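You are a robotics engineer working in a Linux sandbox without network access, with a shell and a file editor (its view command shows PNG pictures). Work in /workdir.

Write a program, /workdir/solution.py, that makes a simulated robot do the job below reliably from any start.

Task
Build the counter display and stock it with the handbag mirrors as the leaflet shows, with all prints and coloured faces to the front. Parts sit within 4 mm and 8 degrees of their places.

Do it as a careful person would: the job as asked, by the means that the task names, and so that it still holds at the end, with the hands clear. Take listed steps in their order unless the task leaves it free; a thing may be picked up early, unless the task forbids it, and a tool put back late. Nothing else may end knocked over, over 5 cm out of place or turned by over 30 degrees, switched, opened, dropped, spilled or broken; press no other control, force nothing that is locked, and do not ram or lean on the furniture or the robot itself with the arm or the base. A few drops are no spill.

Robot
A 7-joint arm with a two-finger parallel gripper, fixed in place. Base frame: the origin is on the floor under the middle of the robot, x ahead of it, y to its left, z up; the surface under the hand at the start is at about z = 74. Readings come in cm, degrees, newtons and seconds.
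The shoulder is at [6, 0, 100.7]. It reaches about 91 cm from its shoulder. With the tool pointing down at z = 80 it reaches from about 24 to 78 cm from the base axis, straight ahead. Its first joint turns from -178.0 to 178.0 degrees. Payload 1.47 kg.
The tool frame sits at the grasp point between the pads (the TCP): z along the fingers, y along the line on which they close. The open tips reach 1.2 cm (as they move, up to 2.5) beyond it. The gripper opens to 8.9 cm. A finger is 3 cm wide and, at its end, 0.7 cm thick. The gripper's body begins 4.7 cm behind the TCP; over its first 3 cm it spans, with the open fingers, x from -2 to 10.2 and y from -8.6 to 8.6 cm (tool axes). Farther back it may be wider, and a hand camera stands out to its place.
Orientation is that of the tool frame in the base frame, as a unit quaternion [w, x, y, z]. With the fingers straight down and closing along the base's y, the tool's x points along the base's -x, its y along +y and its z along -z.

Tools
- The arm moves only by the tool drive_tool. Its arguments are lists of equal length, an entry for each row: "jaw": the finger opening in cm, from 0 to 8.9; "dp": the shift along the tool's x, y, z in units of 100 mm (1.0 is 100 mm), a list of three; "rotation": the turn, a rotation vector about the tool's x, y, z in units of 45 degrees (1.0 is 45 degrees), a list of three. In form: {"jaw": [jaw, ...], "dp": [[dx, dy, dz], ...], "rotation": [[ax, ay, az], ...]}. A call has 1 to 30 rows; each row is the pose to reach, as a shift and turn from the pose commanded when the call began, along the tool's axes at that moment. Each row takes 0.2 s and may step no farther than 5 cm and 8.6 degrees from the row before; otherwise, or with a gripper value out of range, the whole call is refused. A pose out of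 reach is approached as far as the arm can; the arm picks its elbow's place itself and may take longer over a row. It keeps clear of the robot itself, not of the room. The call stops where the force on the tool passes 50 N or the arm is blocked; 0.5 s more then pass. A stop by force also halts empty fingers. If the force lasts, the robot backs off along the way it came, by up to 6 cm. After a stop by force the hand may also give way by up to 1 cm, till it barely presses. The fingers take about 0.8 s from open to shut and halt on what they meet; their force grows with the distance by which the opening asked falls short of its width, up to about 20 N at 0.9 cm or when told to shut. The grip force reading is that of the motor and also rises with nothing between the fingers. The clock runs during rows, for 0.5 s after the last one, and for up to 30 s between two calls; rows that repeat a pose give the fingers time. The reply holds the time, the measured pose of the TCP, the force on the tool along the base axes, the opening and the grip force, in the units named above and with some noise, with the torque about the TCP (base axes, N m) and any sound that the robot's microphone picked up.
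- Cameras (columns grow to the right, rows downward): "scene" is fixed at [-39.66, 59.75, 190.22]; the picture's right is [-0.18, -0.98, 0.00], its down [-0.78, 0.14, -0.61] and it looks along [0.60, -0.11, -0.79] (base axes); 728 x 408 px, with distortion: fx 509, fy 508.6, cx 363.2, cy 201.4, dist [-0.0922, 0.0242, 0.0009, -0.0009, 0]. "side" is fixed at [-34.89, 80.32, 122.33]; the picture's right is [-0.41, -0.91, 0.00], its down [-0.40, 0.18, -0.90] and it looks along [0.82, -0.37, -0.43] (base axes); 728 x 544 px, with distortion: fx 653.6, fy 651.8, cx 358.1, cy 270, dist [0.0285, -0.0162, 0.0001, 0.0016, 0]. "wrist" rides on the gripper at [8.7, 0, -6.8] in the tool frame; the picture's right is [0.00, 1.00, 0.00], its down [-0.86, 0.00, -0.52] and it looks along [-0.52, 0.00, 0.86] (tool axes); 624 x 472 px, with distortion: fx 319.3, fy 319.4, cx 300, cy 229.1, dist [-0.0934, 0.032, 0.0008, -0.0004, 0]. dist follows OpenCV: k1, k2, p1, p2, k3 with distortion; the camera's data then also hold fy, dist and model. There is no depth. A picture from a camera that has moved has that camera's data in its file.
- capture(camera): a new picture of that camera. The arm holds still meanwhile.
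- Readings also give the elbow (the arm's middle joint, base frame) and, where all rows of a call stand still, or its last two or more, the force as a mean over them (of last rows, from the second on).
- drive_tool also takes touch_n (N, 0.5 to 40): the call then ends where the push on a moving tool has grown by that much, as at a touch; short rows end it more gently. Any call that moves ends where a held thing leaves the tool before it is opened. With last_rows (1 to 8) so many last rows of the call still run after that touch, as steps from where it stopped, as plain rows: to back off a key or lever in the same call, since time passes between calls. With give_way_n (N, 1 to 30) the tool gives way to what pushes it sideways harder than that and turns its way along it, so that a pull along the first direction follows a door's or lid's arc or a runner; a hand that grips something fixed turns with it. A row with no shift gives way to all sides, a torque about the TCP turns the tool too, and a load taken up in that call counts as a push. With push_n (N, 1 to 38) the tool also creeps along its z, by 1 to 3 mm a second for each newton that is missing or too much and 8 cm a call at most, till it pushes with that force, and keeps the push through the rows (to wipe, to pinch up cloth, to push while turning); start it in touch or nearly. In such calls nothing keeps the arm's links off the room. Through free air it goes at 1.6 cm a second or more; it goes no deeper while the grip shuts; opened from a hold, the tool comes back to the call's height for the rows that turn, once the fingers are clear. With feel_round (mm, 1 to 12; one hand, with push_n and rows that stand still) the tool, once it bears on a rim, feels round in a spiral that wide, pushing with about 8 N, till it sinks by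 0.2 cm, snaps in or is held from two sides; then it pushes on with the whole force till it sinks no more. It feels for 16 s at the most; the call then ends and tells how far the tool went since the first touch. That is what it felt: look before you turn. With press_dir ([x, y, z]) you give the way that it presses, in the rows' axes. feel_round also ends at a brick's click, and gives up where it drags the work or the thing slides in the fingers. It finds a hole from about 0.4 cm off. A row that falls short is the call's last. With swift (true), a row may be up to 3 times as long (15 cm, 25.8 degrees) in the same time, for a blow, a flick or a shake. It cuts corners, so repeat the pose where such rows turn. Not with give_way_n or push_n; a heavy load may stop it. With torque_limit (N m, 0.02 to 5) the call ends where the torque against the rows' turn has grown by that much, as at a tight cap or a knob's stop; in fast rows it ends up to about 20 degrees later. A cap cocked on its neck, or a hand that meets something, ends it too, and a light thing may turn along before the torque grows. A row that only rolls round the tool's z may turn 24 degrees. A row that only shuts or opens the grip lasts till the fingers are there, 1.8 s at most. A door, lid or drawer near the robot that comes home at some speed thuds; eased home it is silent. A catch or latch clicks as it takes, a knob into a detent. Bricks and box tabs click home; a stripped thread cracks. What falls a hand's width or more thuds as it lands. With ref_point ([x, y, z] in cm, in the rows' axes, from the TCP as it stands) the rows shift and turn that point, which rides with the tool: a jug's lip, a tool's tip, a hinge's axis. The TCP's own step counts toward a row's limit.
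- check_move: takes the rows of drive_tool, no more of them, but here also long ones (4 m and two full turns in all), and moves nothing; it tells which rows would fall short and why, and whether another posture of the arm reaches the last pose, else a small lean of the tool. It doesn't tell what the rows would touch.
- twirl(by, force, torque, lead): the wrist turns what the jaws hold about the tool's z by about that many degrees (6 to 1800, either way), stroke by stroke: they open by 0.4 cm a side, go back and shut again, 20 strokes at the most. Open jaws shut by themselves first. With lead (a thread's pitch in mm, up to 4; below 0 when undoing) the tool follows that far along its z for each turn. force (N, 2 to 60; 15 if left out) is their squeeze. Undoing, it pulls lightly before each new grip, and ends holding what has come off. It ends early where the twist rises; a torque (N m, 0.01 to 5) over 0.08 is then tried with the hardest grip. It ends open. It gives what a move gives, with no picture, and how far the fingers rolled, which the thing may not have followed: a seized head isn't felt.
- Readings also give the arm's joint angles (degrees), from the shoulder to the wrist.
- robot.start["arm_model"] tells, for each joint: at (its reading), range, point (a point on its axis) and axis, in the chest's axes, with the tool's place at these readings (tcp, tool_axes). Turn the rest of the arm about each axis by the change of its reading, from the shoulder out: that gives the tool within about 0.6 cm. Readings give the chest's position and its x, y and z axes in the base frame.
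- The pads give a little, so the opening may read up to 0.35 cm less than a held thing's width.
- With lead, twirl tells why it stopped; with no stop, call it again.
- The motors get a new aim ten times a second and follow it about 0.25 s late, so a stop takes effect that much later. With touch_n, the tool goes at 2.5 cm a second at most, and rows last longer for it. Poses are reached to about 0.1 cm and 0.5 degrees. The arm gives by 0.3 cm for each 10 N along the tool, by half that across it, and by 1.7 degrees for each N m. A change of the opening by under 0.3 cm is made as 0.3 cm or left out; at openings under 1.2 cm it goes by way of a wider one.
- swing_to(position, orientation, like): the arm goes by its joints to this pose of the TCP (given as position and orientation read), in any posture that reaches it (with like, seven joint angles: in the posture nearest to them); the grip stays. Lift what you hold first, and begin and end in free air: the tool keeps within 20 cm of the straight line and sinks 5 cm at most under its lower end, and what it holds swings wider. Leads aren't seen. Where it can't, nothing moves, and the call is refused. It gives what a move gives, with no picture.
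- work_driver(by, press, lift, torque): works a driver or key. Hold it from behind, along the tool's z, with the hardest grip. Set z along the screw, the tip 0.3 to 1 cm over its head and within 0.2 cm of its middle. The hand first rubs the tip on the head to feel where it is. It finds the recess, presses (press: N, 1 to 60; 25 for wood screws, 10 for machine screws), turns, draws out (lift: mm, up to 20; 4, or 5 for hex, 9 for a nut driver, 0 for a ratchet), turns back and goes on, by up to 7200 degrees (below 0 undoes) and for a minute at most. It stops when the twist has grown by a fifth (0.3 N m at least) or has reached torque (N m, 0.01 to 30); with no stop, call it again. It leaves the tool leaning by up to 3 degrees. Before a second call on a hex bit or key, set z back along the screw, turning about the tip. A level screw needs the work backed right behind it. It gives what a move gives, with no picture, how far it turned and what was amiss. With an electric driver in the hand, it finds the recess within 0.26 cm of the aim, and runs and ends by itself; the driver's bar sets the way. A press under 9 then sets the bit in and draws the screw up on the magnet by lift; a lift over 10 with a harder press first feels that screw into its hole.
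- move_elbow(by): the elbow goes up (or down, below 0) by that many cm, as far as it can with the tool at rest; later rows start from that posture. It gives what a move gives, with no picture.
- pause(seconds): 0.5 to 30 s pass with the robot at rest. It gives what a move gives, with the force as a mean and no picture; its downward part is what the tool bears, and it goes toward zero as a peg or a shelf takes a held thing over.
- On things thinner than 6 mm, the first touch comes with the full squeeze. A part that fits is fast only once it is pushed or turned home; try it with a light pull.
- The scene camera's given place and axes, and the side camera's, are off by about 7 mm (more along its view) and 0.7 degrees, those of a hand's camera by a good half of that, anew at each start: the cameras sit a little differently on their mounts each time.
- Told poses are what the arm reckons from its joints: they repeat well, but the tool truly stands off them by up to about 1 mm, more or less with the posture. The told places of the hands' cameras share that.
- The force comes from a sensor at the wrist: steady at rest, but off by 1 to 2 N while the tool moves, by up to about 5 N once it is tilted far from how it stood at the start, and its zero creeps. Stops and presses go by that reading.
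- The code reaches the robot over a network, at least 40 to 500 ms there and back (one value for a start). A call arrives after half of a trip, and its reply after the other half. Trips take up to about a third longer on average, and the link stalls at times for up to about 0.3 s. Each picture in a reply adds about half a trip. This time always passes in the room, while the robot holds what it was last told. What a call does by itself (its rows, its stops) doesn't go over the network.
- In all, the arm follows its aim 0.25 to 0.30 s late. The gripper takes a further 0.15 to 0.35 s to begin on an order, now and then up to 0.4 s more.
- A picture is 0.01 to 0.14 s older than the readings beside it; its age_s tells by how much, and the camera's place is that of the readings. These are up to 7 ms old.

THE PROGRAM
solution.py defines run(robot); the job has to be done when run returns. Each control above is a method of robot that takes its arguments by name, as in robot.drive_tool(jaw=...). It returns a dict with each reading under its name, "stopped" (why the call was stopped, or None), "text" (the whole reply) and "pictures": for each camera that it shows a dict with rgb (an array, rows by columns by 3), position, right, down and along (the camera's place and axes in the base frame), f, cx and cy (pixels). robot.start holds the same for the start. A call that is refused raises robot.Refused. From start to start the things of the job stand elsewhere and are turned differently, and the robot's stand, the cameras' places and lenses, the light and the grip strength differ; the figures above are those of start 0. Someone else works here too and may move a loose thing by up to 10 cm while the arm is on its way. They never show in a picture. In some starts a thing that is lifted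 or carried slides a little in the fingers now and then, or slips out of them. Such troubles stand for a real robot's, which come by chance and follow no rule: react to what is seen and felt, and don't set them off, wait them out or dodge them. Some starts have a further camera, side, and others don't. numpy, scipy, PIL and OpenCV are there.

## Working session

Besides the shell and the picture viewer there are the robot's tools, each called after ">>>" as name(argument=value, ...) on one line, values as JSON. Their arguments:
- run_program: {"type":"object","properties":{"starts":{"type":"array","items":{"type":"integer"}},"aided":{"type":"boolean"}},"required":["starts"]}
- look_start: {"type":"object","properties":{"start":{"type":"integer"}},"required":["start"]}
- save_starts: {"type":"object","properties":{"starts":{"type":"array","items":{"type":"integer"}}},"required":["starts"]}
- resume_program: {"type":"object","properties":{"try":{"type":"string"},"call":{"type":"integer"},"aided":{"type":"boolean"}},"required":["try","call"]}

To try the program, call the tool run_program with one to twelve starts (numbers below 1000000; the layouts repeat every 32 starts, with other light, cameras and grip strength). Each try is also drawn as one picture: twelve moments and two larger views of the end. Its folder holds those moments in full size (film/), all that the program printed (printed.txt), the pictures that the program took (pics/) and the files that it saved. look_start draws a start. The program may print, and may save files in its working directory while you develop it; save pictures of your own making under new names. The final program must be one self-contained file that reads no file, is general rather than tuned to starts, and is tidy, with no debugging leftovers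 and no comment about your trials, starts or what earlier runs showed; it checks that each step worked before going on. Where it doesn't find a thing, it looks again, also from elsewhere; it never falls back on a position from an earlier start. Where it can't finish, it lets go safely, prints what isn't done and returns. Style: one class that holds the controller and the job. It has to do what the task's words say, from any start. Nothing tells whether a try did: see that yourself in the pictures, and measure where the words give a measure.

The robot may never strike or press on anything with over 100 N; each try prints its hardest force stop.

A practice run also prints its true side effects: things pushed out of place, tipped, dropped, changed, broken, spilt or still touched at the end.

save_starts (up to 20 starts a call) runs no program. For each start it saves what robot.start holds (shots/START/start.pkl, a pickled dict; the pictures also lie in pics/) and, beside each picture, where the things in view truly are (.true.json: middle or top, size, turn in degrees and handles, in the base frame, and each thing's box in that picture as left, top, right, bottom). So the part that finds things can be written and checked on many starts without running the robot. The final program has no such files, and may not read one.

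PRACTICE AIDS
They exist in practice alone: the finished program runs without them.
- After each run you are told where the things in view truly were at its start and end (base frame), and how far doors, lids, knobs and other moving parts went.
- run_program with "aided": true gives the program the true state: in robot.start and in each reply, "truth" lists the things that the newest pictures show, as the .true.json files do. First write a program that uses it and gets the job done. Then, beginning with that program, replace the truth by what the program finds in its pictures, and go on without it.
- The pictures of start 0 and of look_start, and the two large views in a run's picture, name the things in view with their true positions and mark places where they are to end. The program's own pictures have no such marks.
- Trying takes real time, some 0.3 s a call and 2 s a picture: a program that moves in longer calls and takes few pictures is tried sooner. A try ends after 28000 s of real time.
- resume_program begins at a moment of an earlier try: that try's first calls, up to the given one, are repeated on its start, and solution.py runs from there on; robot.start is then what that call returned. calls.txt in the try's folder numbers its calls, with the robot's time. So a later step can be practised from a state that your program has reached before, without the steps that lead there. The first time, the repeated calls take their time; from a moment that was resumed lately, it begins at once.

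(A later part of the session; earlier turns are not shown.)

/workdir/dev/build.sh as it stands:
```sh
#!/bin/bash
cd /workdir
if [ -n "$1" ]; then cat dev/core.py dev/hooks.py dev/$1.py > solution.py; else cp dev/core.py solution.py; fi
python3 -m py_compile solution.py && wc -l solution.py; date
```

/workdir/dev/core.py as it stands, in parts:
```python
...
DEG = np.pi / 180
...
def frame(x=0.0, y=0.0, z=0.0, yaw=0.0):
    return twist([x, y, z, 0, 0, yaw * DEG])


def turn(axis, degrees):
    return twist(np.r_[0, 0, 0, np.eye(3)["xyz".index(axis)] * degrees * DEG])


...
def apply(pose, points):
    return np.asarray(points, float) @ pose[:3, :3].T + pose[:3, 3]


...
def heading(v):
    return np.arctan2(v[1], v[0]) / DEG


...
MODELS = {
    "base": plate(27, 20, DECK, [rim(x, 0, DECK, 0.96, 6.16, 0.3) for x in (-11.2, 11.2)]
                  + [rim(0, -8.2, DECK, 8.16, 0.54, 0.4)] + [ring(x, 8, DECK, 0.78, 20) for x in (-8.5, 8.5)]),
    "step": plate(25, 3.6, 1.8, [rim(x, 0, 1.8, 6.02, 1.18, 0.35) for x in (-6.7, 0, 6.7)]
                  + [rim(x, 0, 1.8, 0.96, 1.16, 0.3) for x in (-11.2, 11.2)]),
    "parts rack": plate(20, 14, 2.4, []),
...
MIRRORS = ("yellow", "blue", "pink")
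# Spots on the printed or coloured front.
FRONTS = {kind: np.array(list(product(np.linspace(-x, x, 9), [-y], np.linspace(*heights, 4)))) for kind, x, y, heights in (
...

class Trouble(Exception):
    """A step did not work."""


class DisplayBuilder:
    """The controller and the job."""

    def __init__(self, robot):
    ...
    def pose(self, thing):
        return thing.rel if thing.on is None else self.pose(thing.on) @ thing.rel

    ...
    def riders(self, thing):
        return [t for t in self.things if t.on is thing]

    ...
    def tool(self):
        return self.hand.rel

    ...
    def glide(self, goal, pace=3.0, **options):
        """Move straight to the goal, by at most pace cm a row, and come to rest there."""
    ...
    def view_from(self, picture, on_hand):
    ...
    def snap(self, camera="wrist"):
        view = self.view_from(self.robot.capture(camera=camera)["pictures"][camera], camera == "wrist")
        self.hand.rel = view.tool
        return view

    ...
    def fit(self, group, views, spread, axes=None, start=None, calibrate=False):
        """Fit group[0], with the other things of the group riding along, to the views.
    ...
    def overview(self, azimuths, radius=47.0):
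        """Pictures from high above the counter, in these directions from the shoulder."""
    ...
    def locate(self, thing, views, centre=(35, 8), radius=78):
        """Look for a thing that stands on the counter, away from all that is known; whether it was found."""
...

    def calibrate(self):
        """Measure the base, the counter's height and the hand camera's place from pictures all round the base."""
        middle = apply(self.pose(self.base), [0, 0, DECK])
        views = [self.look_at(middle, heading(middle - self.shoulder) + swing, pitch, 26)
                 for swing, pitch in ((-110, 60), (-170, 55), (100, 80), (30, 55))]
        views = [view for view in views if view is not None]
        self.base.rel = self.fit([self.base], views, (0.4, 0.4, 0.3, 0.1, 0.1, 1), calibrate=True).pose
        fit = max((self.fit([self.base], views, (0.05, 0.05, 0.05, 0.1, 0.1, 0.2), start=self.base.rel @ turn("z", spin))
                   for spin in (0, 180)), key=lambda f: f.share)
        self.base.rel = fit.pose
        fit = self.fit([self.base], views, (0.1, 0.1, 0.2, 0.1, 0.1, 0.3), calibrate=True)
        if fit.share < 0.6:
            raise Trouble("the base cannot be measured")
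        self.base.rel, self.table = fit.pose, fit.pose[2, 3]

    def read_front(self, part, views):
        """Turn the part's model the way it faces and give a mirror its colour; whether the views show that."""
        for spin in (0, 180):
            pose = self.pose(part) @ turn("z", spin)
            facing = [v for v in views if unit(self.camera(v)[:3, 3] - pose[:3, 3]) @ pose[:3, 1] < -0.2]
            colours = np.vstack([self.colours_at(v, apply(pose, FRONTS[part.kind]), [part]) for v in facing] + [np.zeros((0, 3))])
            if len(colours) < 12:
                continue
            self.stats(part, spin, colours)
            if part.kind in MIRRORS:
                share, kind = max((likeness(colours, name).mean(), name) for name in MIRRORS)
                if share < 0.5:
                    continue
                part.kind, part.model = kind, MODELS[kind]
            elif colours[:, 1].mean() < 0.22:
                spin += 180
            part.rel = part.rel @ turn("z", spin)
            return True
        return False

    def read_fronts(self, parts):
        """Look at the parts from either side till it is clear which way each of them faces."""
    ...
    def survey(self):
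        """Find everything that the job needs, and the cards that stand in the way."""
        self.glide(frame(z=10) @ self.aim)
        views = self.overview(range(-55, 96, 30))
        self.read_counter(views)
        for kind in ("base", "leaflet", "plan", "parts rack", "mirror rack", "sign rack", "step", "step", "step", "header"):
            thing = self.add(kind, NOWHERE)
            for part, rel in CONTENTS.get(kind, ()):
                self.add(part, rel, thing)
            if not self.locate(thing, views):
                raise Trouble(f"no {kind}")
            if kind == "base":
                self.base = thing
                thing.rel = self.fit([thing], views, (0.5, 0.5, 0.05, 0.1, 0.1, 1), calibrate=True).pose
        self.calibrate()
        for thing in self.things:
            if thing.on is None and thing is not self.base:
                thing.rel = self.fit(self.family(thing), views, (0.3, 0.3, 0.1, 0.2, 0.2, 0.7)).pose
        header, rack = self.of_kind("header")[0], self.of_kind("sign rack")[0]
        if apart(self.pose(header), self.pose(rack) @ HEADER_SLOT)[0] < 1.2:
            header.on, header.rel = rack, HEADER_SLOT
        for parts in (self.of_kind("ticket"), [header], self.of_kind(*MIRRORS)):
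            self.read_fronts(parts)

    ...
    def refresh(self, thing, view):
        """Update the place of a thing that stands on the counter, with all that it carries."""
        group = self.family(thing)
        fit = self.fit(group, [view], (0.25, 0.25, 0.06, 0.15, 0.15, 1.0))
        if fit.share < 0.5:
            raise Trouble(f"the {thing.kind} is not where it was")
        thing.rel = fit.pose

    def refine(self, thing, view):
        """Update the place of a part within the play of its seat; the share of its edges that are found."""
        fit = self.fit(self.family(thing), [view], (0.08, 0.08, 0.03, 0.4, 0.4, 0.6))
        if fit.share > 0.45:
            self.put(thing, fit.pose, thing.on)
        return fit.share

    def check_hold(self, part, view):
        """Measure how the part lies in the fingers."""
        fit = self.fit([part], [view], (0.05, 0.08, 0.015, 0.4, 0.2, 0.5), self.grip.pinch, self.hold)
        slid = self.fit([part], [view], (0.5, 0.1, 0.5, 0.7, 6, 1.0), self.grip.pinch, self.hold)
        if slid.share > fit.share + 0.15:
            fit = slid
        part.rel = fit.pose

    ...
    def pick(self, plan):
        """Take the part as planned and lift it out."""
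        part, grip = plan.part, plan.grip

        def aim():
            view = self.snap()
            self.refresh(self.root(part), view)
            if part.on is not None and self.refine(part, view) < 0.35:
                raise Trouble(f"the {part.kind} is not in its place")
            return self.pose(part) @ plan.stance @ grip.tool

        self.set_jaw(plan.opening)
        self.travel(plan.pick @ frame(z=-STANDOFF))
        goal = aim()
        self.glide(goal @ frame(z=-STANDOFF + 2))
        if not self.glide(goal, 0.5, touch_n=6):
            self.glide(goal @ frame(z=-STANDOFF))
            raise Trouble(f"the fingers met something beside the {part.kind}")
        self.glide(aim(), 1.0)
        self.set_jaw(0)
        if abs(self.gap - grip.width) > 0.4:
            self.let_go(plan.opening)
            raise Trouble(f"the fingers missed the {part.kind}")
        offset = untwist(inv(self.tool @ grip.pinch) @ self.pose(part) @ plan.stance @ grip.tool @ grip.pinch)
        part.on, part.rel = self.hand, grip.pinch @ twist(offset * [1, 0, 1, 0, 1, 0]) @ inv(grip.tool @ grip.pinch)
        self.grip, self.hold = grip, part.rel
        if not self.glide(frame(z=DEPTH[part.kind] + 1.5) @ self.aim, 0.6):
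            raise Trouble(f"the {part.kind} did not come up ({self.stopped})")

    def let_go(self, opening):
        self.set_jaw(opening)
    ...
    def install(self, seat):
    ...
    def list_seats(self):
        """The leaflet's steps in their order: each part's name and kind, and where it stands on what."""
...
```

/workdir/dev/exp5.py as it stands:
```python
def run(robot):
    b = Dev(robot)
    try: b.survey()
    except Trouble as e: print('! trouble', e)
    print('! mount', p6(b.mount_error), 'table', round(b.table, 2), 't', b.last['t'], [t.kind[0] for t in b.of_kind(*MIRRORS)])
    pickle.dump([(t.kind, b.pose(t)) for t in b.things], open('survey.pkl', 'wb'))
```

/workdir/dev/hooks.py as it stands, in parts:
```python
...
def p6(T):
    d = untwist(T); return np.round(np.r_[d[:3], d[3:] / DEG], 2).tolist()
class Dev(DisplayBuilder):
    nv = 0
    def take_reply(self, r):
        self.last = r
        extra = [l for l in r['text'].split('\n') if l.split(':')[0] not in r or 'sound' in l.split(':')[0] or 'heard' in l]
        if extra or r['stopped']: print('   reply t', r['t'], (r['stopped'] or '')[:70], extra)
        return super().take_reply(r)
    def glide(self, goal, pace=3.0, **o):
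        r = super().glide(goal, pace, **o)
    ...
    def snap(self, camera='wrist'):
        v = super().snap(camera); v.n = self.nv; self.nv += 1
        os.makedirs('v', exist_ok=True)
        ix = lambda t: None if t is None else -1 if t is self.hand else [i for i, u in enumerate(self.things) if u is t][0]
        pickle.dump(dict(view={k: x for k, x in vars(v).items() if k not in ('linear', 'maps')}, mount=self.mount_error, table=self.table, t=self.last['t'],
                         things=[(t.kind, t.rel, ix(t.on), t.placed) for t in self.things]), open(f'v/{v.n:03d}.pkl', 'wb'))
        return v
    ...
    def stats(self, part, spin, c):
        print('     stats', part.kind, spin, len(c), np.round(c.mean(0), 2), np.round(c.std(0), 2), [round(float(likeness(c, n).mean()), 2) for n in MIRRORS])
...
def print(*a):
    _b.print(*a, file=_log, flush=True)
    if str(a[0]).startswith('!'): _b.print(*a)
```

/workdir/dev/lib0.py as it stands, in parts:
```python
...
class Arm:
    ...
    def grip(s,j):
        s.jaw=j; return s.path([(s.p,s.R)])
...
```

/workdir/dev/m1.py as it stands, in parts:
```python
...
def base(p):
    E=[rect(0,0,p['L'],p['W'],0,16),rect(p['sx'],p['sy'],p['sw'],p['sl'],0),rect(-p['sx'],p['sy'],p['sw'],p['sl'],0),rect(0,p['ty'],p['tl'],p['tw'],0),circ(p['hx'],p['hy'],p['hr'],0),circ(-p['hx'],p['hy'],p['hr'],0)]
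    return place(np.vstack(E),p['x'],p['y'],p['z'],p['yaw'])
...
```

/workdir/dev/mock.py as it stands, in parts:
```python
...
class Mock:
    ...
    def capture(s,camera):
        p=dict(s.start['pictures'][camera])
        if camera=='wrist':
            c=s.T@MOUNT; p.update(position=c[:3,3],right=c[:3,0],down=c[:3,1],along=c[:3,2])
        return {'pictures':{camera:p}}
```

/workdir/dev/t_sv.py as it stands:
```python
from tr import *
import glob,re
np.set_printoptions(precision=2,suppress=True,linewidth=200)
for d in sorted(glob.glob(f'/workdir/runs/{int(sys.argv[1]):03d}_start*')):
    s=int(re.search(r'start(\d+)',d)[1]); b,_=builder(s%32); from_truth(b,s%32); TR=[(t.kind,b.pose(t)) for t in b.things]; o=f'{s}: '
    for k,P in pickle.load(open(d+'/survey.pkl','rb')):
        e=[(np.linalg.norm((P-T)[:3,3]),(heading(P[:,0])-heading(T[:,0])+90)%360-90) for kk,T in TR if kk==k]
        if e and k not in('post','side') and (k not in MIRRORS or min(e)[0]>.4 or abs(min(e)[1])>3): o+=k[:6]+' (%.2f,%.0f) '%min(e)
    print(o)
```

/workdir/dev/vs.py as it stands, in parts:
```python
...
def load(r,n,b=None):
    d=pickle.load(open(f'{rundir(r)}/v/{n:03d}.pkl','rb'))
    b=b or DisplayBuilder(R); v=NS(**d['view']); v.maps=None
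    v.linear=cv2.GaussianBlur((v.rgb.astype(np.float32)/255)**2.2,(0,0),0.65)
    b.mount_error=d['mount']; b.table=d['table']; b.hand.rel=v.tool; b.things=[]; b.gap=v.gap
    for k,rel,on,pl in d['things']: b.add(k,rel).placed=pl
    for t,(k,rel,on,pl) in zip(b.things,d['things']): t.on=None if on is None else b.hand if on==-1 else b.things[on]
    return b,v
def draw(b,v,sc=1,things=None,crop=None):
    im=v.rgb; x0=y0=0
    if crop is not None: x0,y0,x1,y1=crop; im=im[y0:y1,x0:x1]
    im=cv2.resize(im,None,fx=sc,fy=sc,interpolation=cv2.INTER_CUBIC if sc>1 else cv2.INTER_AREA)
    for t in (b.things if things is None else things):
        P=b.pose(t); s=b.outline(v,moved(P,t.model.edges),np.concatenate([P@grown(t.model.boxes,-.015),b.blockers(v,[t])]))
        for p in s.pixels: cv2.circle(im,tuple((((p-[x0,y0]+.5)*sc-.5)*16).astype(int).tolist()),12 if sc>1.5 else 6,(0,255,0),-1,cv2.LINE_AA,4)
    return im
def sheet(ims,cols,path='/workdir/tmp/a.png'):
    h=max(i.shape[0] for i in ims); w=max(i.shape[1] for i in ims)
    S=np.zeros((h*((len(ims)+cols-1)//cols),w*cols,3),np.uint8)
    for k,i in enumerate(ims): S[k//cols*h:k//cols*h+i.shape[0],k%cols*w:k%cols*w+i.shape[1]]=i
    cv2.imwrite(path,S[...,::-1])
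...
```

```bash
cd /workdir/dev && python3 - <<'E'
s=open('core.py').read()
a=s.index('            self.stats(part, spin, colours)'); b=s.index('            part.rel = part.rel @ turn("z", spin)\n            return True')
s=s[:a]+'''            tint = colours[:, 1:].mean(0)
            kinds = (*MIRRORS, "mirror") if part.kind in MIRRORS else (part.kind, "blank")
            kind = min(kinds, key=lambda k: np.linalg.norm((tint - TINTS[k]) * (2, 1)))
            if kind == "mirror":
                continue
            if kind == "blank":
                spin += 180
            else:
                part.kind, part.model = kind, MODELS[kind]
'''+s[b:]
s=s.replace('''# Spots on the printed or coloured front.''','''# Mean log red / green and log blue / green of the fronts, and of the blank and mirror backs.
TINTS = {"ticket": (1.65, -0.5), "header": (0.8, 0.2), "yellow": (0.63, -1.8), "blue": (-0.04, 0.07), "pink": (0.76, -0.31),
         "blank": (0.07, -0.12), "mirror": (0.87, -1.28)}
# Spots on the printed or coloured front.''')
s=s.replace('''    def calibrate(self):''','''    def calibrate(self, overview):''').replace('''        views = [view for view in views if view is not None]
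        self.base.rel''','''        views = [view for view in views if view is not None] + overview
        self.base.rel''').replace('self.calibrate()','self.calibrate(views)')
open('core.py','w').write(s)
E
python3 - <<'E'
import json
d=json.load(open('/workdir/shots/16/pics/000_wrist.true.json'))
print(d.keys()); 
for t in d['things'][:4]: print(t)
E
tail -5 ../runs/013_start16/printed.txt | cut -c1-300; ls ../runs/013_start16
```

```text
dict_keys(['time_s', 'things'])
{'name': 'display base', 'centre': [41.1, 2.3, 75.0], 'size': [27.0, 20.0, 2.1], 'yaw': 0.0, 'tilt': 0, 'foot_top_z': [74.0, 76.1], 'box': [-30, -23, 239, 244]}
{'name': 'stepped side', 'centre': [54.5, 28.3, 80.4], 'size': [0.8, 12.6, 10.1], 'yaw': -71.0, 'tilt': 0, 'foot_top_z': [75.4, 85.5], 'box': [350, 200, 395, 331]}
{'name': 'sign post', 'centre': [51.8, 33.2, 84.3], 'size': [1.4, 1.4, 19.3], 'yaw': 109.0, 'tilt': 0, 'foot_top_z': [74.6, 93.9], 'box': [403, 219, 455, 297]}
{'name': 'stepped side', 'centre': [56.1, 23.6, 80.4], 'size': [0.8, 12.6, 10.1], 'yaw': -71.0, 'tilt': 0, 'foot_top_z': [75.4, 85.5], 'box': [307, 212, 351, 341]}
calls.txt
film
film.png
log.txt
pics
printed.txt
solution.py
v
```

```bash
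cd /workdir/dev && python3 - <<'E'
s=open('core.py').read()
s=s.replace('''class Trouble(Exception):
    """A step did not work."""
''','''class Trouble(Exception):
    """A step did not work; lost is the thing that has to be looked for, if any."""

    def __init__(self, text, lost=None):
        super().__init__(text)
        self.lost = lost
''')
s=s.replace('''raise Trouble(f"the {thing.kind} is not where it was")''','''raise Trouble(f"the {thing.kind} is not where it was", thing)''')
s=s.replace('''    def refine(self, thing, view):''','''    def relocate(self, thing):
        """Look for a thing that is no longer where it was: first close by, then all over the counter."""
        centre = self.pose(thing)[:3, 3]
        azimuth = heading(centre - self.shoulder)
        views = self.overview((azimuth - 15, azimuth + 15))
        if not self.locate(thing, views, centre[:2], 14):
            raise Trouble(f"the {thing.kind} is not to be found")
        if thing.kind == "header":
            self.read_fronts([thing])

    def refine(self, thing, view):''')
s=s.replace('''fit = self.fit([part], [view], (0.05, 0.08, 0.015, 0.4, 0.2, 0.5), self.grip.pinch, self.hold)''','''fit = self.fit([part], [view], (0.02, 0.08, 0.015, 0.4, 0.2, 0.5), self.grip.pinch, self.hold)''')
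s=s.replace('''            raise Trouble(f"the {part.kind} did not come up ({self.stopped})")
''','''            raise Trouble(f"the {part.kind} did not come up ({self.stopped})")
        self.check_hold(part, self.snap())
''')
open('core.py','w').write(s)
h=open('hooks.py').read()
h=h.replace('''        v = super().snap(camera); v.n = self.nv; self.nv += 1
''','''        rep = self.robot.capture(camera=camera)
        v = self.view_from(rep['pictures'][camera], camera == 'wrist'); self.hand.rel = v.tool; v.n = self.nv; self.nv += 1
        T = rep.get('truth'); T = v.truth = T if T is None or isinstance(T, list) else T['things']
        if T and self.riders(self.hand):
            p = self.riders(self.hand)[0]; c = apply(self.pose(p), [0, 0, MID.get(p.kind, 3.0)])
            t = min(T, key=lambda t: np.linalg.norm(c - t['centre']))
            print(f"     TRUTH v{v.n} {t['name']} off(tool axes) {np.round((t['centre'] - c) @ self.tool[:3, :3], 2)} dz {t['centre'][2] - c[2]:.2f} tilt {t['tilt']} vs {np.arccos(min(1, self.pose(p)[2, 2])) / DEG:.0f} yaw {(t['yaw'] - heading(self.pose(p)[:, 0]) + 90) % 180 - 90:.0f} gap {self.gap}")
''')
h=h.replace("class Dev(","MID = {'side': 3.85, 'step': 0.9, 'post': 9.65, 'ticket': 1.6, 'header': 2.75}\nclass Dev(")
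open('hooks.py','w').write(h)
open('exp6.py','w').write('''def run(robot):
    b = Dev(robot)
    try:
        b.survey()
        print('mount', p6(b.mount_error), 'table', round(b.table, 2))
        for seat in b.list_seats():
            for k in range(3):
                print('==', seat.name, b.last['t'])
                try:
                    b.install(seat); break
                except Trouble as e:
                    print('! trouble', seat.name, e, b.last['t'])
                    if b.riders(b.hand) or not e.lost:
                        b.snap(); b.snap('scene'); return
                    b.glide(frame(z=5) @ b.aim); b.relocate(e.lost)
        print('! done')
    except Trouble as e: print('! trouble', e)
''')
E
./build.sh exp6
```

```text
1264 solution.py
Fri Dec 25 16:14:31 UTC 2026
```

>>> run_program(starts=[32,33,34,35,36,37,38,39], aided=true)

```text
start 32: the program ran to its end; ended at 21 s after 17 calls; force stops 0; side effects: none; picture: runs/016_start32/film.png
truly, at the start (base frame, cm): display base middle [44.2, 38.5, 75.0], turned 113.0 degrees; stepped side middle [27.4, 66.3, 80.4], turned -57.0 degrees; sign post middle [23.5, 70.3, 84.3], turned 123.0 degrees; stepped side middle [30.1, 62.1, 80.4], turned -57.0 degrees; sign post middle [25.8, 75.6, 84.3], turned 123.0 degrees; slotted step middle [57.4, 1.3, 74.9], turned 149.0 degrees; slotted step middle [59.6, 10.8, 74.9], turned -47.0 degrees; slotted step middle [65.3, 16.7, 74.9], turned -45.0 degrees; header sign middle [73.3, 25.8, 77.2], turned -51.0 degrees; price ticket middle [69.6, 22.9, 76.5], turned -51.0 degrees; handbag mirror middle [5.8, 56.4, 77.6], turned -42.0 degrees; handbag mirror middle [8.6, 59.5, 77.6], turned -42.0 degrees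; handbag mirror middle [11.4, 62.7, 77.6], turned -42.0 degrees; handbag mirror middle [14.1, 54.5, 77.6], turned -42.0 degrees; handbag mirror middle [17.0, 57.6, 77.6], turned -42.0 degrees; handbag mirror middle [11.3, 51.4, 77.6], turned -42.0 degrees
truly, at the end (base frame, cm): display base middle [44.2, 38.5, 75.0], turned 113.0 degrees; stepped side middle [27.4, 66.3, 80.4], turned -57.0 degrees; sign post middle [23.5, 70.3, 84.3], turned 123.0 degrees; stepped side middle [30.1, 62.1, 80.4], turned -57.0 degrees; sign post middle [25.8, 75.6, 84.3], turned 123.0 degrees; slotted step middle [57.4, 1.3, 74.9], turned 149.0 degrees; slotted step middle [59.6, 10.8, 74.9], turned -47.0 degrees; slotted step middle [65.3, 16.7, 74.9], turned -45.0 degrees; header sign middle [73.3, 25.8, 77.2], turned -51.0 degrees; price ticket middle [69.6, 22.9, 76.5], turned -51.0 degrees; handbag mirror middle [5.8, 56.4, 77.6], turned -42.0 degrees; handbag mirror middle [8.6, 59.5, 77.6], turned -42.0 degrees; handbag mirror middle [11.4, 62.7, 77.6], turned -42.0 degrees; handbag mirror middle [14.1, 54.5, 77.6], turned -42.0 degrees; handbag mirror middle [17.0, 57.6, 77.6], turned -42.0 degrees; handbag mirror middle [11.3, 51.4, 77.6], turned -42.0 degrees
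! trouble no plan

start 33: the program ran to its end; ended at 122 s after 72 calls; force stops 0; side effects: none; picture: runs/016_start33/film.png
truly, at the start (base frame, cm): display base middle [37.9, 40.0, 75.0], turned 36.0 degrees; stepped side middle [24.2, 67.0, 80.4], turned -46.0 degrees; sign post middle [19.6, 70.2, 84.3], turned 134.0 degrees; stepped side middle [27.7, 63.4, 80.4], turned -46.0 degrees; sign post middle [20.9, 75.8, 84.3], turned 134.0 degrees; slotted step middle [50.2, 9.9, 74.9], turned -46.0 degrees; slotted step middle [54.5, 14.9, 74.9], turned -44.0 degrees; slotted step middle [61.7, 19.5, 74.9], turned -50.0 degrees; header sign middle [64.6, 41.9, 76.7], turned 141.0 degrees; price ticket middle [69.0, 22.2, 76.5], turned -48.0 degrees; handbag mirror middle [3.0, 56.6, 77.6], turned -37.0 degrees; handbag mirror middle [5.5, 60.0, 77.6], turned -37.0 degrees; handbag mirror middle [8.1, 63.3, 77.6], turned -37.0 degrees; handbag mirror middle [11.5, 55.4, 77.6], turned -37.0 degrees; handbag mirror middle [14.0, 58.8, 77.6], turned -37.0 degrees; handbag mirror middle [9.0, 52.1, 77.6], turned -37.0 degrees
truly, at the end (base frame, cm): display base middle [37.9, 40.0, 75.0], turned 36.0 degrees; stepped side middle [24.2, 67.0, 80.4], turned -46.0 degrees; sign post middle [19.6, 70.2, 84.3], turned 134.0 degrees; stepped side middle [28.9, 33.4, 80.1], turned 37.0 degrees; sign post middle [20.9, 75.8, 84.3], turned 134.0 degrees; slotted step middle [50.2, 9.9, 74.9], turned -46.0 degrees; slotted step middle [54.5, 14.9, 74.9], turned -44.0 degrees; slotted step middle [61.7, 19.5, 74.9], turned -50.0 degrees; header sign middle [64.6, 41.9, 76.7], turned 141.0 degrees; price ticket middle [69.0, 22.2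, 76.5], turned -48.0 degrees; handbag mirror middle [3.0, 56.6, 77.6], turned -37.0 degrees; handbag mirror middle [5.5, 60.0, 77.6], turned -37.0 degrees; handbag mirror middle [8.1, 63.3, 77.6], turned -37.0 degrees; handbag mirror middle [11.5, 55.4, 77.6], turned -37.0 degrees; handbag mirror middle [14.0, 58.8, 77.6], turned -37.0 degrees; handbag mirror middle [9.0, 52.1, 77.6], turned -37.0 degrees
! trouble right side no way to take a side 121.2

start 34: the program ran to its end; ended at 786 s after 477 calls; force stops 0; side effects: none; picture: runs/016_start34/film.png
truly, at the start (base frame, cm): display base middle [42.9, 32.9, 75.0], turned 54.0 degrees; stepped side middle [31.2, 58.5, 80.4], turned -78.0 degrees; sign post middle [29.1, 63.6, 84.3], turned 102.0 degrees; stepped side middle [32.3, 53.6, 80.4], turned -78.0 degrees; sign post middle [33.1, 67.8, 84.3], turned 102.0 degrees; slotted step middle [63.6, -4.9, 74.9], turned -35.0 degrees; slotted step middle [49.1, 15.7, 74.9], turned 50.0 degrees; slotted step middle [67.2, 3.8, 74.9], turned -48.0 degrees; header sign middle [81.4, 24.5, 76.7], turned 131.0 degrees; price ticket middle [70.9, 13.5, 76.5], turned -49.0 degrees; handbag mirror middle [6.3, 47.2, 77.6], turned -39.0 degrees; handbag mirror middle [9.0, 50.5, 77.6], turned -39.0 degrees; handbag mirror middle [11.6, 53.7, 77.6], turned -39.0 degrees; handbag mirror middle [14.8, 45.7, 77.6], turned -39.0 degrees; handbag mirror middle [17.4, 48.9, 77.6], turned -39.0 degrees; handbag mirror middle [12.1, 42.5, 77.6], turned -39.0 degrees
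truly, at the end (base frame, cm): display base middle [42.9, 32.9, 75.0], turned 54.0 degrees; stepped side middle [49.4, 41.9, 80.1], turned 54.0 degrees; sign post middle [31.4, 30.8, 84.4], turned 24.0 degrees; stepped side middle [36.2, 23.8, 80.1], turned 54.0 degrees; sign post middle [41.4, 44.5, 84.4], turned -36.0 degrees; slotted step middle [39.4, 35.4, 85.0], turned 54.0 degrees; slotted step middle [46.2, 30.4, 79.0], turned 54.0 degrees; slotted step middle [42.8, 32.9, 82.0], turned -126.0 degrees; header sign middle [36.4, 37.5, 93.9], turned 54.0 degrees; price ticket middle [49.5, 28.1, 76.8], turned 54.0 degrees; handbag mirror middle [39.4, 35.4, 87.7], turned 54.0 degrees; handbag mirror middle [43.3, 40.8, 87.7], turned 53.0 degrees; handbag mirror middle [35.4, 30.0, 87.7], turned 53.0 degrees; handbag mirror middle [38.7, 27.5, 84.7], turned 54.0 degrees; handbag mirror middle [42.8, 32.9, 84.7], turned 54.0 degrees; handbag mirror middle [46.7, 38.3, 84.7], turned 54.0 degrees
! done

start 35: the program ran to its end; ended at 256 s after 152 calls; force stops 0; side effects: none; picture: runs/016_start35/film.png
truly, at the start (base frame, cm): display base middle [41.2, -14.9, 75.0], turned -91.0 degrees; stepped side middle [56.9, 16.3, 80.4], turned -72.0 degrees; sign post middle [54.3, 21.2, 84.3], turned 108.0 degrees; stepped side middle [58.5, 11.5, 80.4], turned -72.0 degrees; sign post middle [57.9, 25.7, 84.3], turned 108.0 degrees; slotted step middle [28.6, -43.2, 74.9], turned 92.0 degrees; slotted step middle [34.8, -44.5, 74.9], turned -92.0 degrees; slotted step middle [40.9, -50.6, 74.9], turned 88.0 degrees; header sign middle [57.5, -11.5, 76.7], turned -96.0 degrees; price ticket middle [50.7, -46.3, 76.5], turned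 -94.0 degrees; handbag mirror middle [29.9, 22.7, 77.6], turned -93.0 degrees; handbag mirror middle [34.1, 22.4, 77.6], turned -93.0 degrees; handbag mirror middle [38.3, 22.2, 77.6], turned -93.0 degrees; handbag mirror middle [33.7, 14.9, 77.6], turned -93.0 degrees; handbag mirror middle [37.9, 14.7, 77.6], turned -93.0 degrees; handbag mirror middle [29.5, 15.2, 77.6], turned -93.0 degrees
truly, at the end (base frame, cm): display base middle [41.2, -14.9, 75.0], turned -91.0 degrees; stepped side middle [41.0, -26.1, 80.1], turned -91.0 degrees; sign post middle [54.3, 21.2, 84.3], turned 108.0 degrees; stepped side middle [41.3, -3.7, 80.1], turned -91.0 degrees; sign post middle [57.9, 25.7, 84.3], turned 108.0 degrees; slotted step middle [41.2, -15.0, 82.0], turned -91.0 degrees; slotted step middle [34.7, -44.5, 74.9], turned -92.0 degrees; slotted step middle [37.0, -14.8, 79.0], turned 89.0 degrees; header sign middle [57.5, -11.5, 76.7], turned -96.0 degrees; price ticket middle [50.7, -46.3, 76.5], turned -94.0 degrees; handbag mirror middle [29.9, 22.7, 77.6], turned -93.0 degrees; handbag mirror middle [34.1, 22.4, 77.6], turned -93.0 degrees; handbag mirror middle [38.3, 22.2, 77.6], turned -93.0 degrees; handbag mirror middle [33.7, 14.9, 77.6], turned -93.0 degrees; handbag mirror middle [37.9, 14.7, 77.6], turned -93.0 degrees; handbag mirror middle [29.5, 15.2, 77.6], turned -93.0 degrees
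! trouble top step the step did not come up (stopped in row 6: the held thing left the tool; the commanded pose is now the measured one) 254.9

start 36: the program ran to its end; ended at 513 s after 333 calls; force stops 0; side effects: cd mirror21 is still touched; picture: runs/016_start36/film.png
truly, at the start (base frame, cm): display base middle [44.0, 29.6, 75.0], turned -49.0 degrees; stepped side middle [29.9, 59.6, 80.4], turned -35.0 degrees; sign post middle [24.8, 61.9, 84.3], turned 145.0 degrees; stepped side middle [34.1, 56.7, 80.4], turned -35.0 degrees; sign post middle [24.9, 67.6, 84.3], turned 145.0 degrees; slotted step middle [49.5, 2.9, 74.9], turned -44.0 degrees; slotted step middle [65.6, -3.1, 74.9], turned -40.0 degrees; slotted step middle [66.2, 9.0, 74.9], turned -45.0 degrees; header sign middle [77.8, 26.8, 76.7], turned -53.0 degrees; price ticket middle [70.0, 14.8, 76.5], turned -45.0 degrees; handbag mirror middle [7.4, 44.8, 77.6], turned -43.0 degrees; handbag mirror middle [10.3, 47.9, 77.6], turned -43.0 degrees; handbag mirror middle [13.2, 51.0, 77.6], turned -43.0 degrees; handbag mirror middle [15.8, 42.8, 77.6], turned -43.0 degrees; handbag mirror middle [18.7, 45.8, 77.6], turned -43.0 degrees; handbag mirror middle [12.9, 39.7, 77.6], turned -43.0 degrees
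truly, at the end (base frame, cm): display base middle [44.0, 29.6, 75.0], turned -49.0 degrees; stepped side middle [51.3, 21.1, 80.1], turned -49.0 degrees; sign post middle [44.5, 41.2, 84.5], turned 161.0 degrees; stepped side middle [36.7, 38.0, 80.1], turned -49.0 degrees; sign post middle [55.6, 28.4, 84.5], turned -139.0 degrees; slotted step middle [44.1, 29.6, 82.0], turned -49.0 degrees; slotted step middle [40.9, 26.8, 79.0], turned -49.0 degrees; slotted step middle [47.3, 32.3, 85.0], turned -49.0 degrees; header sign middle [50.1, 34.7, 93.9], turned -49.0 degrees; price ticket middle [37.8, 24.2, 76.8], turned -49.0 degrees; handbag mirror middle [7.4, 44.8, 77.6], turned -43.0 degrees; handbag mirror middle [10.3, 47.9, 77.6], turned -43.0 degrees; handbag mirror middle [13.2, 51.0, 77.6], turned -43.0 degrees; handbag mirror middle [15.8, 42.8, 77.6], turned -43.0 degrees; handbag mirror middle [18.7, 45.8, 77.6], turned -43.0 degrees; handbag mirror middle [12.9, 39.7, 77.6], turned -43.0 degrees
! trouble yellow mirror of the top row the base is not where it was 512.8

start 37: the program ran to its end; ended at 786 s after 478 calls; force stops 0; side effects: none; picture: runs/016_start37/film.png
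truly, at the start (base frame, cm): display base middle [40.6, -10.7, 75.0], turned 89.0 degrees; stepped side middle [55.9, 16.2, 80.4], turned -92.0 degrees; sign post middle [55.1, 21.8, 84.3], turned 88.0 degrees; stepped side middle [55.7, 11.2, 80.4], turned -92.0 degrees; sign post middle [60.0, 24.8, 84.3], turned 88.0 degrees; slotted step middle [31.9, -40.8, 74.9], turned -90.0 degrees; slotted step middle [38.9, -43.0, 74.9], turned -89.0 degrees; slotted step middle [46.1, -43.5, 74.9], turned -94.0 degrees; header sign middle [70.7, -41.1, 76.7], turned -95.0 degrees; price ticket middle [53.6, -40.1, 76.5], turned -90.0 degrees; handbag mirror middle [35.9, 27.5, 77.6], turned -95.0 degrees; handbag mirror middle [40.1, 27.1, 77.6], turned -95.0 degrees; handbag mirror middle [44.2, 26.7, 77.6], turned -95.0 degrees; handbag mirror middle [39.3, 19.6, 77.6], turned -95.0 degrees; handbag mirror middle [43.5, 19.2, 77.6], turned -95.0 degrees; handbag mirror middle [35.2, 20.0, 77.6], turned -95.0 degrees
truly, at the end (base frame, cm): display base middle [40.6, -10.7, 75.0], turned 89.0 degrees; stepped side middle [40.8, 0.4, 80.1], turned 89.0 degrees; sign post middle [32.8, -2.0, 84.4], turned 179.0 degrees; stepped side middle [40.3, -22.0, 80.1], turned 88.0 degrees; sign post middle [32.3, -19.0, 84.4], turned -61.0 degrees; slotted step middle [36.3, -10.6, 85.0], turned -91.0 degrees; slotted step middle [44.7, -10.8, 79.0], turned -91.0 degrees; slotted step middle [40.5, -10.7, 82.0], turned -91.0 degrees; header sign middle [32.6, -10.5, 93.9], turned 88.0 degrees; price ticket middle [48.8, -10.9, 76.8], turned 89.0 degrees; handbag mirror middle [40.6, -4.0, 84.7], turned 89.0 degrees; handbag mirror middle [40.3, -17.4, 84.7], turned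 89.0 degrees; handbag mirror middle [36.2, -17.3, 87.7], turned 89.0 degrees; handbag mirror middle [36.4, -3.8, 87.7], turned 89.0 degrees; handbag mirror middle [40.5, -10.7, 84.7], turned 89.0 degrees; handbag mirror middle [36.2, -10.6, 87.7], turned 89.0 degrees
! trouble pink mirror of the bottom row the arm did not arrive (stopped in row 6: the held thing left the tool; the commanded pose is now the measured one) 785.5

start 38: the program ran to its end; ended at 828 s after 504 calls; force stops 0; side effects: none; picture: runs/016_start38/film.png
truly, at the start (base frame, cm): display base middle [51.8, -9.3, 75.0], turned -171.0 degrees; stepped side middle [59.5, 18.0, 80.4], turned -59.0 degrees; sign post middle [55.8, 22.2, 84.3], turned 121.0 degrees; stepped side middle [62.1, 13.8, 80.4], turned -59.0 degrees; sign post middle [58.2, 27.4, 84.3], turned 121.0 degrees; slotted step middle [31.8, -51.3, 74.9], turned 100.0 degrees; slotted step middle [40.8, -39.7, 74.9], turned -91.0 degrees; slotted step middle [47.4, -41.1, 74.9], turned -91.0 degrees; header sign middle [67.0, -49.6, 76.7], turned 107.0 degrees; price ticket middle [53.5, -39.2, 76.5], turned -92.0 degrees; handbag mirror middle [31.5, 27.8, 77.6], turned -88.0 degrees; handbag mirror middle [35.7, 27.9, 77.6], turned -88.0 degrees; handbag mirror middle [39.9, 28.1, 77.6], turned -88.0 degrees; handbag mirror middle [36.0, 20.4, 77.6], turned -88.0 degrees; handbag mirror middle [40.2, 20.6, 77.6], turned -88.0 degrees; handbag mirror middle [31.8, 20.3, 77.6], turned -88.0 degrees
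truly, at the end (base frame, cm): display base middle [51.8, -9.3, 75.0], turned -171.0 degrees; stepped side middle [40.8, -11.0, 80.1], turned -171.0 degrees; sign post middle [44.7, -18.5, 84.4], turned -81.0 degrees; stepped side middle [63.0, -7.6, 80.1], turned -171.0 degrees; sign post middle [61.5, -15.9, 84.4], turned 9.0 degrees; slotted step middle [51.9, -9.2, 82.0], turned -171.0 degrees; slotted step middle [51.3, -5.0, 79.0], turned -171.0 degrees; slotted step middle [52.5, -13.4, 85.0], turned -171.0 degrees; header sign middle [53.1, -17.2, 93.9], turned -171.0 degrees; price ticket middle [50.5, -1.2, 76.8], turned -171.0 degrees; handbag mirror middle [52.5, -13.4, 87.7], turned -171.0 degrees; handbag mirror middle [58.7, -8.1, 84.7], turned -171.0 degrees; handbag mirror middle [59.2, -12.3, 87.7], turned -171.0 degrees; handbag mirror middle [45.9, -14.4, 87.7], turned -172.0 degrees; handbag mirror middle [52.0, -9.1, 84.7], turned -171.0 degrees; handbag mirror middle [45.4, -10.1, 84.7], turned -171.0 degrees
! done

start 39: the program ran to its end; ended at 869 s after 492 calls; force stops 0; side effects: none; picture: runs/016_start39/film.png
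truly, at the start (base frame, cm): display base middle [49.9, -10.3, 75.0], turned -84.0 degrees; stepped side middle [61.1, 20.6, 80.4], turned -58.0 degrees; sign post middle [57.4, 24.7, 84.3], turned 122.0 degrees; stepped side middle [63.8, 16.3, 80.4], turned -58.0 degrees; sign post middle [59.7, 29.9, 84.3], turned 122.0 degrees; slotted step middle [33.5, -36.5, 74.9], turned -91.0 degrees; slotted step middle [39.8, -39.5, 74.9], turned -92.0 degrees; slotted step middle [46.1, -39.1, 74.9], turned -91.0 degrees; header sign middle [67.4, -50.5, 76.7], turned 86.0 degrees; price ticket middle [53.0, -38.9, 76.5], turned -90.0 degrees; handbag mirror middle [33.1, 29.4, 77.6], turned -80.0 degrees; handbag mirror middle [37.2, 30.1, 77.6], turned -80.0 degrees; handbag mirror middle [41.3, 30.9, 77.6], turned -80.0 degrees; handbag mirror middle [38.5, 22.7, 77.6], turned -80.0 degrees; handbag mirror middle [42.7, 23.5, 77.6], turned -80.0 degrees; handbag mirror middle [34.4, 22.0, 77.6], turned -80.0 degrees
truly, at the end (base frame, cm): display base middle [49.9, -10.3, 75.0], turned -84.0 degrees; stepped side middle [50.9, -21.4, 80.1], turned -84.0 degrees; sign post middle [58.6, -17.9, 84.5], turned -149.0 degrees; stepped side middle [48.8, 0.9, 80.1], turned -84.0 degrees; sign post middle [57.0, -1.0, 84.4], turned 126.0 degrees; slotted step middle [45.7, -10.7, 79.0], turned -85.0 degrees; slotted step middle [49.9, -10.3, 82.0], turned -85.0 degrees; slotted step middle [54.1, -9.9, 85.0], turned -85.0 degrees; header sign middle [57.8, -9.5, 93.9], turned -84.0 degrees; price ticket middle [41.7, -11.1, 76.8], turned -84.0 degrees; handbag mirror middle [54.1, -9.9, 87.7], turned -84.0 degrees; handbag mirror middle [54.8, -16.5, 87.7],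 turned -85.0 degrees; handbag mirror middle [49.9, -10.2, 84.7], turned -84.0 degrees; handbag mirror middle [49.3, -3.5, 84.7], turned -84.0 degrees; handbag mirror middle [53.5, -3.2, 87.7], turned -84.0 degrees; handbag mirror middle [50.6, -16.9, 84.7], turned -84.0 degrees
! done
```

```bash
cd /workdir; for s in 35 37 36; do echo "#### $s"; tail -14 runs/016_start$s/log.txt | cut -c1-210; done; grep locate runs/016_start32/log.txt | cut -c1-200
```

```text
#### 35
     glide 0.1 {'touch_n': 3} err [0.03, -0.01, 0.51, -0.15, 0.04, -0.12] F [-0.3 -0.1  0.1]
     seated [0.02, 0.03, 0.01, -0.02, -0.18, -0.12]
   fit base+4 v[37] share 0.79 n 602 d [-0.01, -0.01, -0.01, -0.01, -0.0, -0.05] sd [0.02, 0.01, 0.02, 0.06, 0.1, 0.04] 0.2s
   fit step+0 v[37] share 0.82 n 201 d [0.1, -0.01, 0.01, -0.03, -0.02, -0.07] sd [0.01, 0.01, 0.02, 0.38, 0.12, 0.04] 0.1s
== top step 238.1
 plan step cost 0.53 grip [0.0, 0.0, 1.0] look [-1.  0. -0.] z [ 0.  0. -1.] open 5.2 0.1s
   fit step+0 v[38] share 0.87 n 201 d [0.02, -0.02, 0.0, -0.01, 0.03, -0.0] sd [0.01, 0.01, 0.02, 0.15, 0.1, 0.03] 0.4s
     glide 0.5 {'touch_n': 6} err [0.05, -0.02, 0.01, -0.06, 0.0, 0.1] F [-0.2 -0.1 -0.1]
   fit step+0 v[39] share 0.74 n 184 d [0.01, 0.03, 0.03, -0.01, 0.03, 0.03] sd [0.02, 0.0, 0.01, 0.15, 0.07, 0.03] 0.3s
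     shut 3.59 27.6 [-0.23 -0.23 -0.02]
   reply t 254.9 stopped in row 6: the held thing left the tool; the commanded pose is  []
! trouble top step the step did not come up (stopped in row 6: the held thing left the tool; the commanded pose is now the measured one) 254.9
     TRUTH v40 slotted step off(tool axes) [ 0.06 -0.07  2.79] dz -2.79 tilt 0 vs 0 yaw -0 gap 0.0
     TRUTH v41 slotted step off(tool axes) [ 0.06 -0.07  2.79] dz -2.79 tilt 0 vs 0 yaw -0 gap 0.0
#### 37
 plan pink cost 0.50 grip [0.0, 0.25, 4.7] look [-0. -1. -0.] z [ 0.  0. -1.] open 4.8 0.1s
   fit mirror rack+1 v[117] share 0.83 n 426 d [0.01, -0.01, -0.05, -0.02, 0.08, 0.02] sd [0.01, 0.01, 0.02, 0.13, 0.09, 0.04] 0.3s
   fit pink+0 v[117] share 0.66 n 92 d [-0.01, 0.0, -0.0, 0.21, -0.14, 0.07] sd [0.02, 0.03, 0.03, 0.29, 0.3, 0.35] 0.0s
     glide 0.5 {'touch_n': 6} err [0.01, -0.03, -0.01, 0.1, 0.16, -0.26] F [ 0.  -0.2 -0.9]
   fit mirror rack+1 v[118] share 0.68 n 310 d [0.02, 0.04, 0.0, -0.07, -0.03, 0.0] sd [0.01, 0.01, 0.01, 0.11, 0.08, 0.05] 0.2s
   fit pink+0 v[118] share 0.69 n 88 d [0.01, -0.01, 0.03, -0.31, 0.11, -0.01] sd [0.01, 0.03, 0.02, 0.31, 0.21, 0.34] 0.0s
     shut 3.39 28.2 [ 0.03 -0.15 -0.95]
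     TRUTH v119 stepped side off(tool axes) [  0.86 -11.57   0.24] dz -0.22 tilt 0 vs 0 yaw 5 gap 3.39
   fit pink*+0 v[119] share 0.66 n 87 d [-0.02, 0.0, -0.01, -0.11, -0.05, 0.11] sd [0.01, 0.01, 0.01, 0.22, 0.15, 0.29] 0.0s
   fit pink*+0 v[119] share 0.67 n 89 d [0.34, 0.08, -0.39, -0.18, -1.86, -0.28] sd [0.04, 0.01, 0.04, 0.24, 0.32, 0.35] 0.2s
   reply t 785.5 stopped in row 6: the held thing left the tool; the commanded pose is  []
! trouble pink mirror of the bottom row the arm did not arrive (stopped in row 6: the held thing left the tool; the commanded pose is now the measured one) 785.5
     TRUTH v120 handbag mirror off(tool axes) [  4.81 -16.14   6.4 ] dz -6.37 tilt 0 vs 0 yaw 5 gap 0.0
     TRUTH v121 handbag mirror off(tool axes) [  4.81 -16.14   6.4 ] dz -6.37 tilt 0 vs 0 yaw 5 gap 0.0
#### 36
     shut 3.37 27.8 [-0.79 -0.52 -0.65]
     TRUTH v82 handbag mirror off(tool axes) [-0.01 -7.69  2.88] dz -2.87 tilt 0 vs 0 yaw 0 gap 3.37
   fit yellow*+0 v[82] share 0.41 n 76 d [0.01, -0.03, 0.01, 0.16, -0.03, -0.11] sd [0.01, 0.01, 0.01, 0.27, 0.17, 0.37] 0.0s
   fit yellow*+0 v[82] share 0.63 n 78 d [0.21, 0.01, -0.15, 0.11, 0.76, 0.24] sd [0.04, 0.01, 0.03, 0.23, 0.27, 0.3] 0.2s
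     TRUTH v83 header sign off(tool axes) [ 3.48 -0.09 -0.04] dz -0.02 tilt 0 vs 1 yaw -0 gap 3.37
   fit base+10 v[83] share 0.55 n 416 d [-0.05, 0.04, 0.09, 0.17, -0.01, 0.03] sd [0.02, 0.01, 0.02, 0.04, 0.08, 0.08] 0.2s
   fit step+1 v[83] share 0.51 n 13 d [0.0, -0.07, 0.0, 0.02, 0.02, 0.11] sd [0.08, 0.02, 0.03, 0.4, 0.39, 0.21] 0.0s
   fit yellow*+0 v[83] share 0.55 n 57 d [0.01, 0.03, 0.0, -0.24, 0.01, 0.38] sd [0.01, 0.01, 0.01, 0.35, 0.17, 0.37] 0.0s
   fit yellow*+0 v[83] share 0.61 n 56 d [0.71, 0.09, -0.54, -0.16, -4.29, 0.29] sd [0.05, 0.01, 0.05, 0.53, 0.37, 0.51] 0.0s
     TRUTH v84 slotted step off(tool axes) [-0.08 -0.11  4.71] dz -4.71 tilt 0 vs 0 yaw 0 gap 3.37
   fit base+10 v[84] share 0.47 n 366 d [-0.07, 0.05, 0.08, 0.12, 0.08, -0.24] sd [0.01, 0.01, 0.02, 0.07, 0.08, 0.08] 0.3s
! trouble yellow mirror of the top row the base is not where it was 512.8
     TRUTH v85 slotted step off(tool axes) [-0.08 -0.11  4.74] dz -4.74 tilt 0 vs 0 yaw 0 gap 3.37
     TRUTH v86 slotted step off(tool axes) [-0.08 -0.11  4.74] dz -4.74 tilt 0 vs 0 yaw 0 gap 3.37
  locate base True [45.03, 38.78, 73.81, -0.2, 0.01, 112.42] [(np.float64(0.59), 0.92), (np.float64(0.44), 0.92), (np.float64(0.22), 0.55), (np.float64(0.21), 0.55)] 15.9s
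  locate leaflet True [62.42, 52.43, 74.07, -0.0, -0.11, -43.14] [(np.float64(0.62), 0.39), (np.float64(0.52), 0.3), (np.float64(0.26), 0.31), (np.float64(0.25), 0.27)] 10.4s
  locate plan False [0.0, 0.0, -100.0, 0.0, 0.0, 0.0] [(np.float64(0.38), 0.39), (np.float64(0.33), 0.46), (np.float64(0.3), 0.45), (np.float64(0.26), 0.37)] 7.1s
```

```bash
cd /workdir && cat > dev/lg.py <<'E'
"""per seat: tries, truth offsets"""
import sys,re,glob,numpy as np
for f in sorted(glob.glob(f'/workdir/runs/{int(sys.argv[1]):03d}_start{sys.argv[2] if len(sys.argv)>2 else "*"}/log.txt')):
    o=f.split('/')[-2]+': '; big=[]
    for blk in open(f).read().split('\n== ')[1:]:
        name=blk.split('\n')[0]; n=blk.count("glide 0.1 {")
        o+=''.join(w[0] for w in name.split()[:2] if w[0].isalpha())+str(n)+' '
        T=[np.array(m.split(),float) for m in re.findall(r'off\(tool axes\) \[(.*?)\]',blk)]
        if len(T)>1 and np.ptp(T,axis=0).max()>0.22: big.append((name,np.round(T,1).tolist()[:5]))
    print(o)
    for b in big: print('    ',*b)
E
python3 dev/lg.py 16
```

```text
016_start32: 
016_start33: ls3 rs0 
     left side 75.3 [[-0.2, -0.1, 0.0], [0.0, -0.1, 0.0], [0.0, -0.1, -0.0], [0.0, -0.1, 0.0], [0.1, -0.0, -0.0]]
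016_start34: ls1 rs1 bs1 ms1 ts1 lp1 rp1 pt1 hs1 pm1 ym1 bm1 bm1 pm1 ym1 ym1 bm1 pm1 
     top step 213.7 [[0.0, -0.1, 0.1], [0.1, 0.1, 0.0], [0.2, 0.0, 0.0]]
     price ticket 333.6 [[0.1, -0.1, -0.0], [0.2, -0.0, 0.0], [-0.3, 0.0, 0.4]]
     blue mirror of the top row 489.9 [[-0.1, -0.0, -0.1], [-0.0, -0.1, 0.0], [-0.3, -0.1, 0.2]]
     yellow mirror of the bottom row 658.3 [[-3.3, -14.8, -4.1], [-4.3, -0.1, 3.3], [-4.2, -0.1, -1.0]]
     blue mirror of the bottom row 700.8 [[1.0, -14.8, -4.0], [-4.2, -0.2, 3.2], [-4.1, -0.2, -1.1]]
     pink mirror of the bottom row 743.0 [[5.0, -14.8, -4.2], [-4.2, -0.1, 3.2], [-4.2, -0.1, -1.1]]
016_start35: ls1 rs2 bs1 ms1 ts0 
016_start36: ls1 rs6 bs2 ms1 ts2 lp1 rp1 pt1 hs1 pm1 ym0 
     bottom step 172.6 [[0.1, 0.0, 0.1], [0.1, -0.0, 0.5], [0.1, -0.1, 0.1], [0.1, -0.1, 0.1]]
     pink mirror of the top row 452.4 [[-0.5, -7.6, 2.7], [3.5, 6.6, 0.7], [2.7, -2.0, 5.8]]
     yellow mirror of the top row 488.8 [[-0.0, -7.7, 2.9], [3.5, -0.1, -0.0], [-0.1, -0.1, 4.7], [-0.1, -0.1, 4.7], [-0.1, -0.1, 4.7]]
016_start37: ls1 rs1 bs1 ms1 ts1 lp1 rp1 pt1 hs3 pm1 ym1 bm1 bm1 pm1 ym1 ym1 bm1 pm0 
     right side 119.1 [[-0.2, 0.0, -0.0], [0.1, 0.0, 0.0], [0.0, -0.0, 0.1]]
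     header sign 381.6 [[-0.0, -0.0, -0.1], [-0.1, 0.0, 0.3], [-0.1, 0.1, 0.3], [-0.2, 0.1, 0.3], [-0.2, 0.0, 0.3]]
     blue mirror of the middle row 568.1 [[-0.2, -0.0, -0.1], [0.0, -0.0, 0.1], [-0.1, 0.0, 0.2]]
     yellow mirror of the middle row 646.7 [[-0.1, 0.0, -0.0], [0.1, -0.1, 0.0], [0.1, 0.0, -0.0]]
     yellow mirror of the bottom row 686.0 [[-7.6, -11.5, 0.2], [-4.1, -0.0, 3.3], [-4.1, 0.2, -1.1]]
     blue mirror of the bottom row 726.7 [[-3.4, -11.5, 0.3], [-4.1, -0.0, 3.3], [-4.0, -0.0, -1.0]]
     pink mirror of the bottom row 765.5 [[0.9, -11.6, 0.2], [4.8, -16.1, 6.4], [4.8, -16.1, 6.4]]
016_start38: ls3 rs3 bs1 ms1 ts3 lp1 rp1 pt1 hs1 pm1 ym1 bm1 bm1 pm1 ym1 ym1 bm1 pm1 
     left side 81.9 [[-0.2, 0.0, -0.1], [-0.0, 0.1, -0.0], [-0.0, 0.0, -0.0], [-0.0, 0.0, 0.0], [0.0, 0.0, 0.0]]
     yellow mirror of the bottom row 717.1 [[-17.9, -14.6, 3.5], [-4.4, 0.1, 3.2], [-4.3, 0.1, -1.1]]
     blue mirror of the bottom row 755.0 [[-13.8, -14.7, 3.4], [-4.2, 0.0, 3.2], [-4.2, 0.0, -1.0]]
     pink mirror of the bottom row 791.5 [[-9.5, -14.8, 3.5], [-4.2, -0.0, 3.3], [-4.2, -0.0, -1.0]]
016_start39: ls1 rs1 bs1 ms1 ts1 lp1 rp1 pt1 hs1 pm1 ym1 bm1 bm4 pm1 ym1 ym1 bm1 pm1 
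     yellow mirror of the top row 468.8 [[0.0, 0.0, 0.0], [-0.1, 0.0, 0.5], [-0.2, -0.0, 0.1]]
     blue mirror of the middle row 564.7 [[0.0, -0.0, 0.0], [-0.1, 0.0, -0.0], [-0.0, -0.1, 0.0], [-0.2, 0.0, 0.2], [-0.1, 0.0, 0.1]]
     yellow mirror of the bottom row 727.0 [[-10.3, -15.7, 1.8], [-3.8, -0.0, 3.9], [-4.4, 0.1, -0.4]]
     blue mirror of the bottom row 774.7 [[-6.2, -15.8, 1.4], [-3.5, 0.1, 4.0], [-4.3, 0.1, -0.3]]
     pink mirror of the bottom row 821.3 [[-2.0, -15.9, 0.4], [-4.2, -0.1, 3.3], [-4.3, -0.0, -1.0]]
```

```bash
cd /workdir && cat > dev/mv.py <<'E'
"""mv.py "[(run,view),...]" cols scale overlay"""
from vs import *
a=sys.argv; ims=[]
for r,n in eval(a[1]):
    b,v=load(r,n); im=np.ascontiguousarray(draw(b,v,float(a[3]),None if int(a[4]) else []))
    cv2.putText(im,f'{r}:{n}',(5,18),0,.6,(255,0,0),2); ims.append(im)
sheet(ims,int(a[2]))
E
cd dev; python3 mv.py "[('16_37',119),('16_37',120),('16_37',121),('16_36',82),('16_36',83),('16_36',84),('16_32',2),('16_32',3),('16_32',4)]" 3 0.9 0
```

```text
(no output)
```

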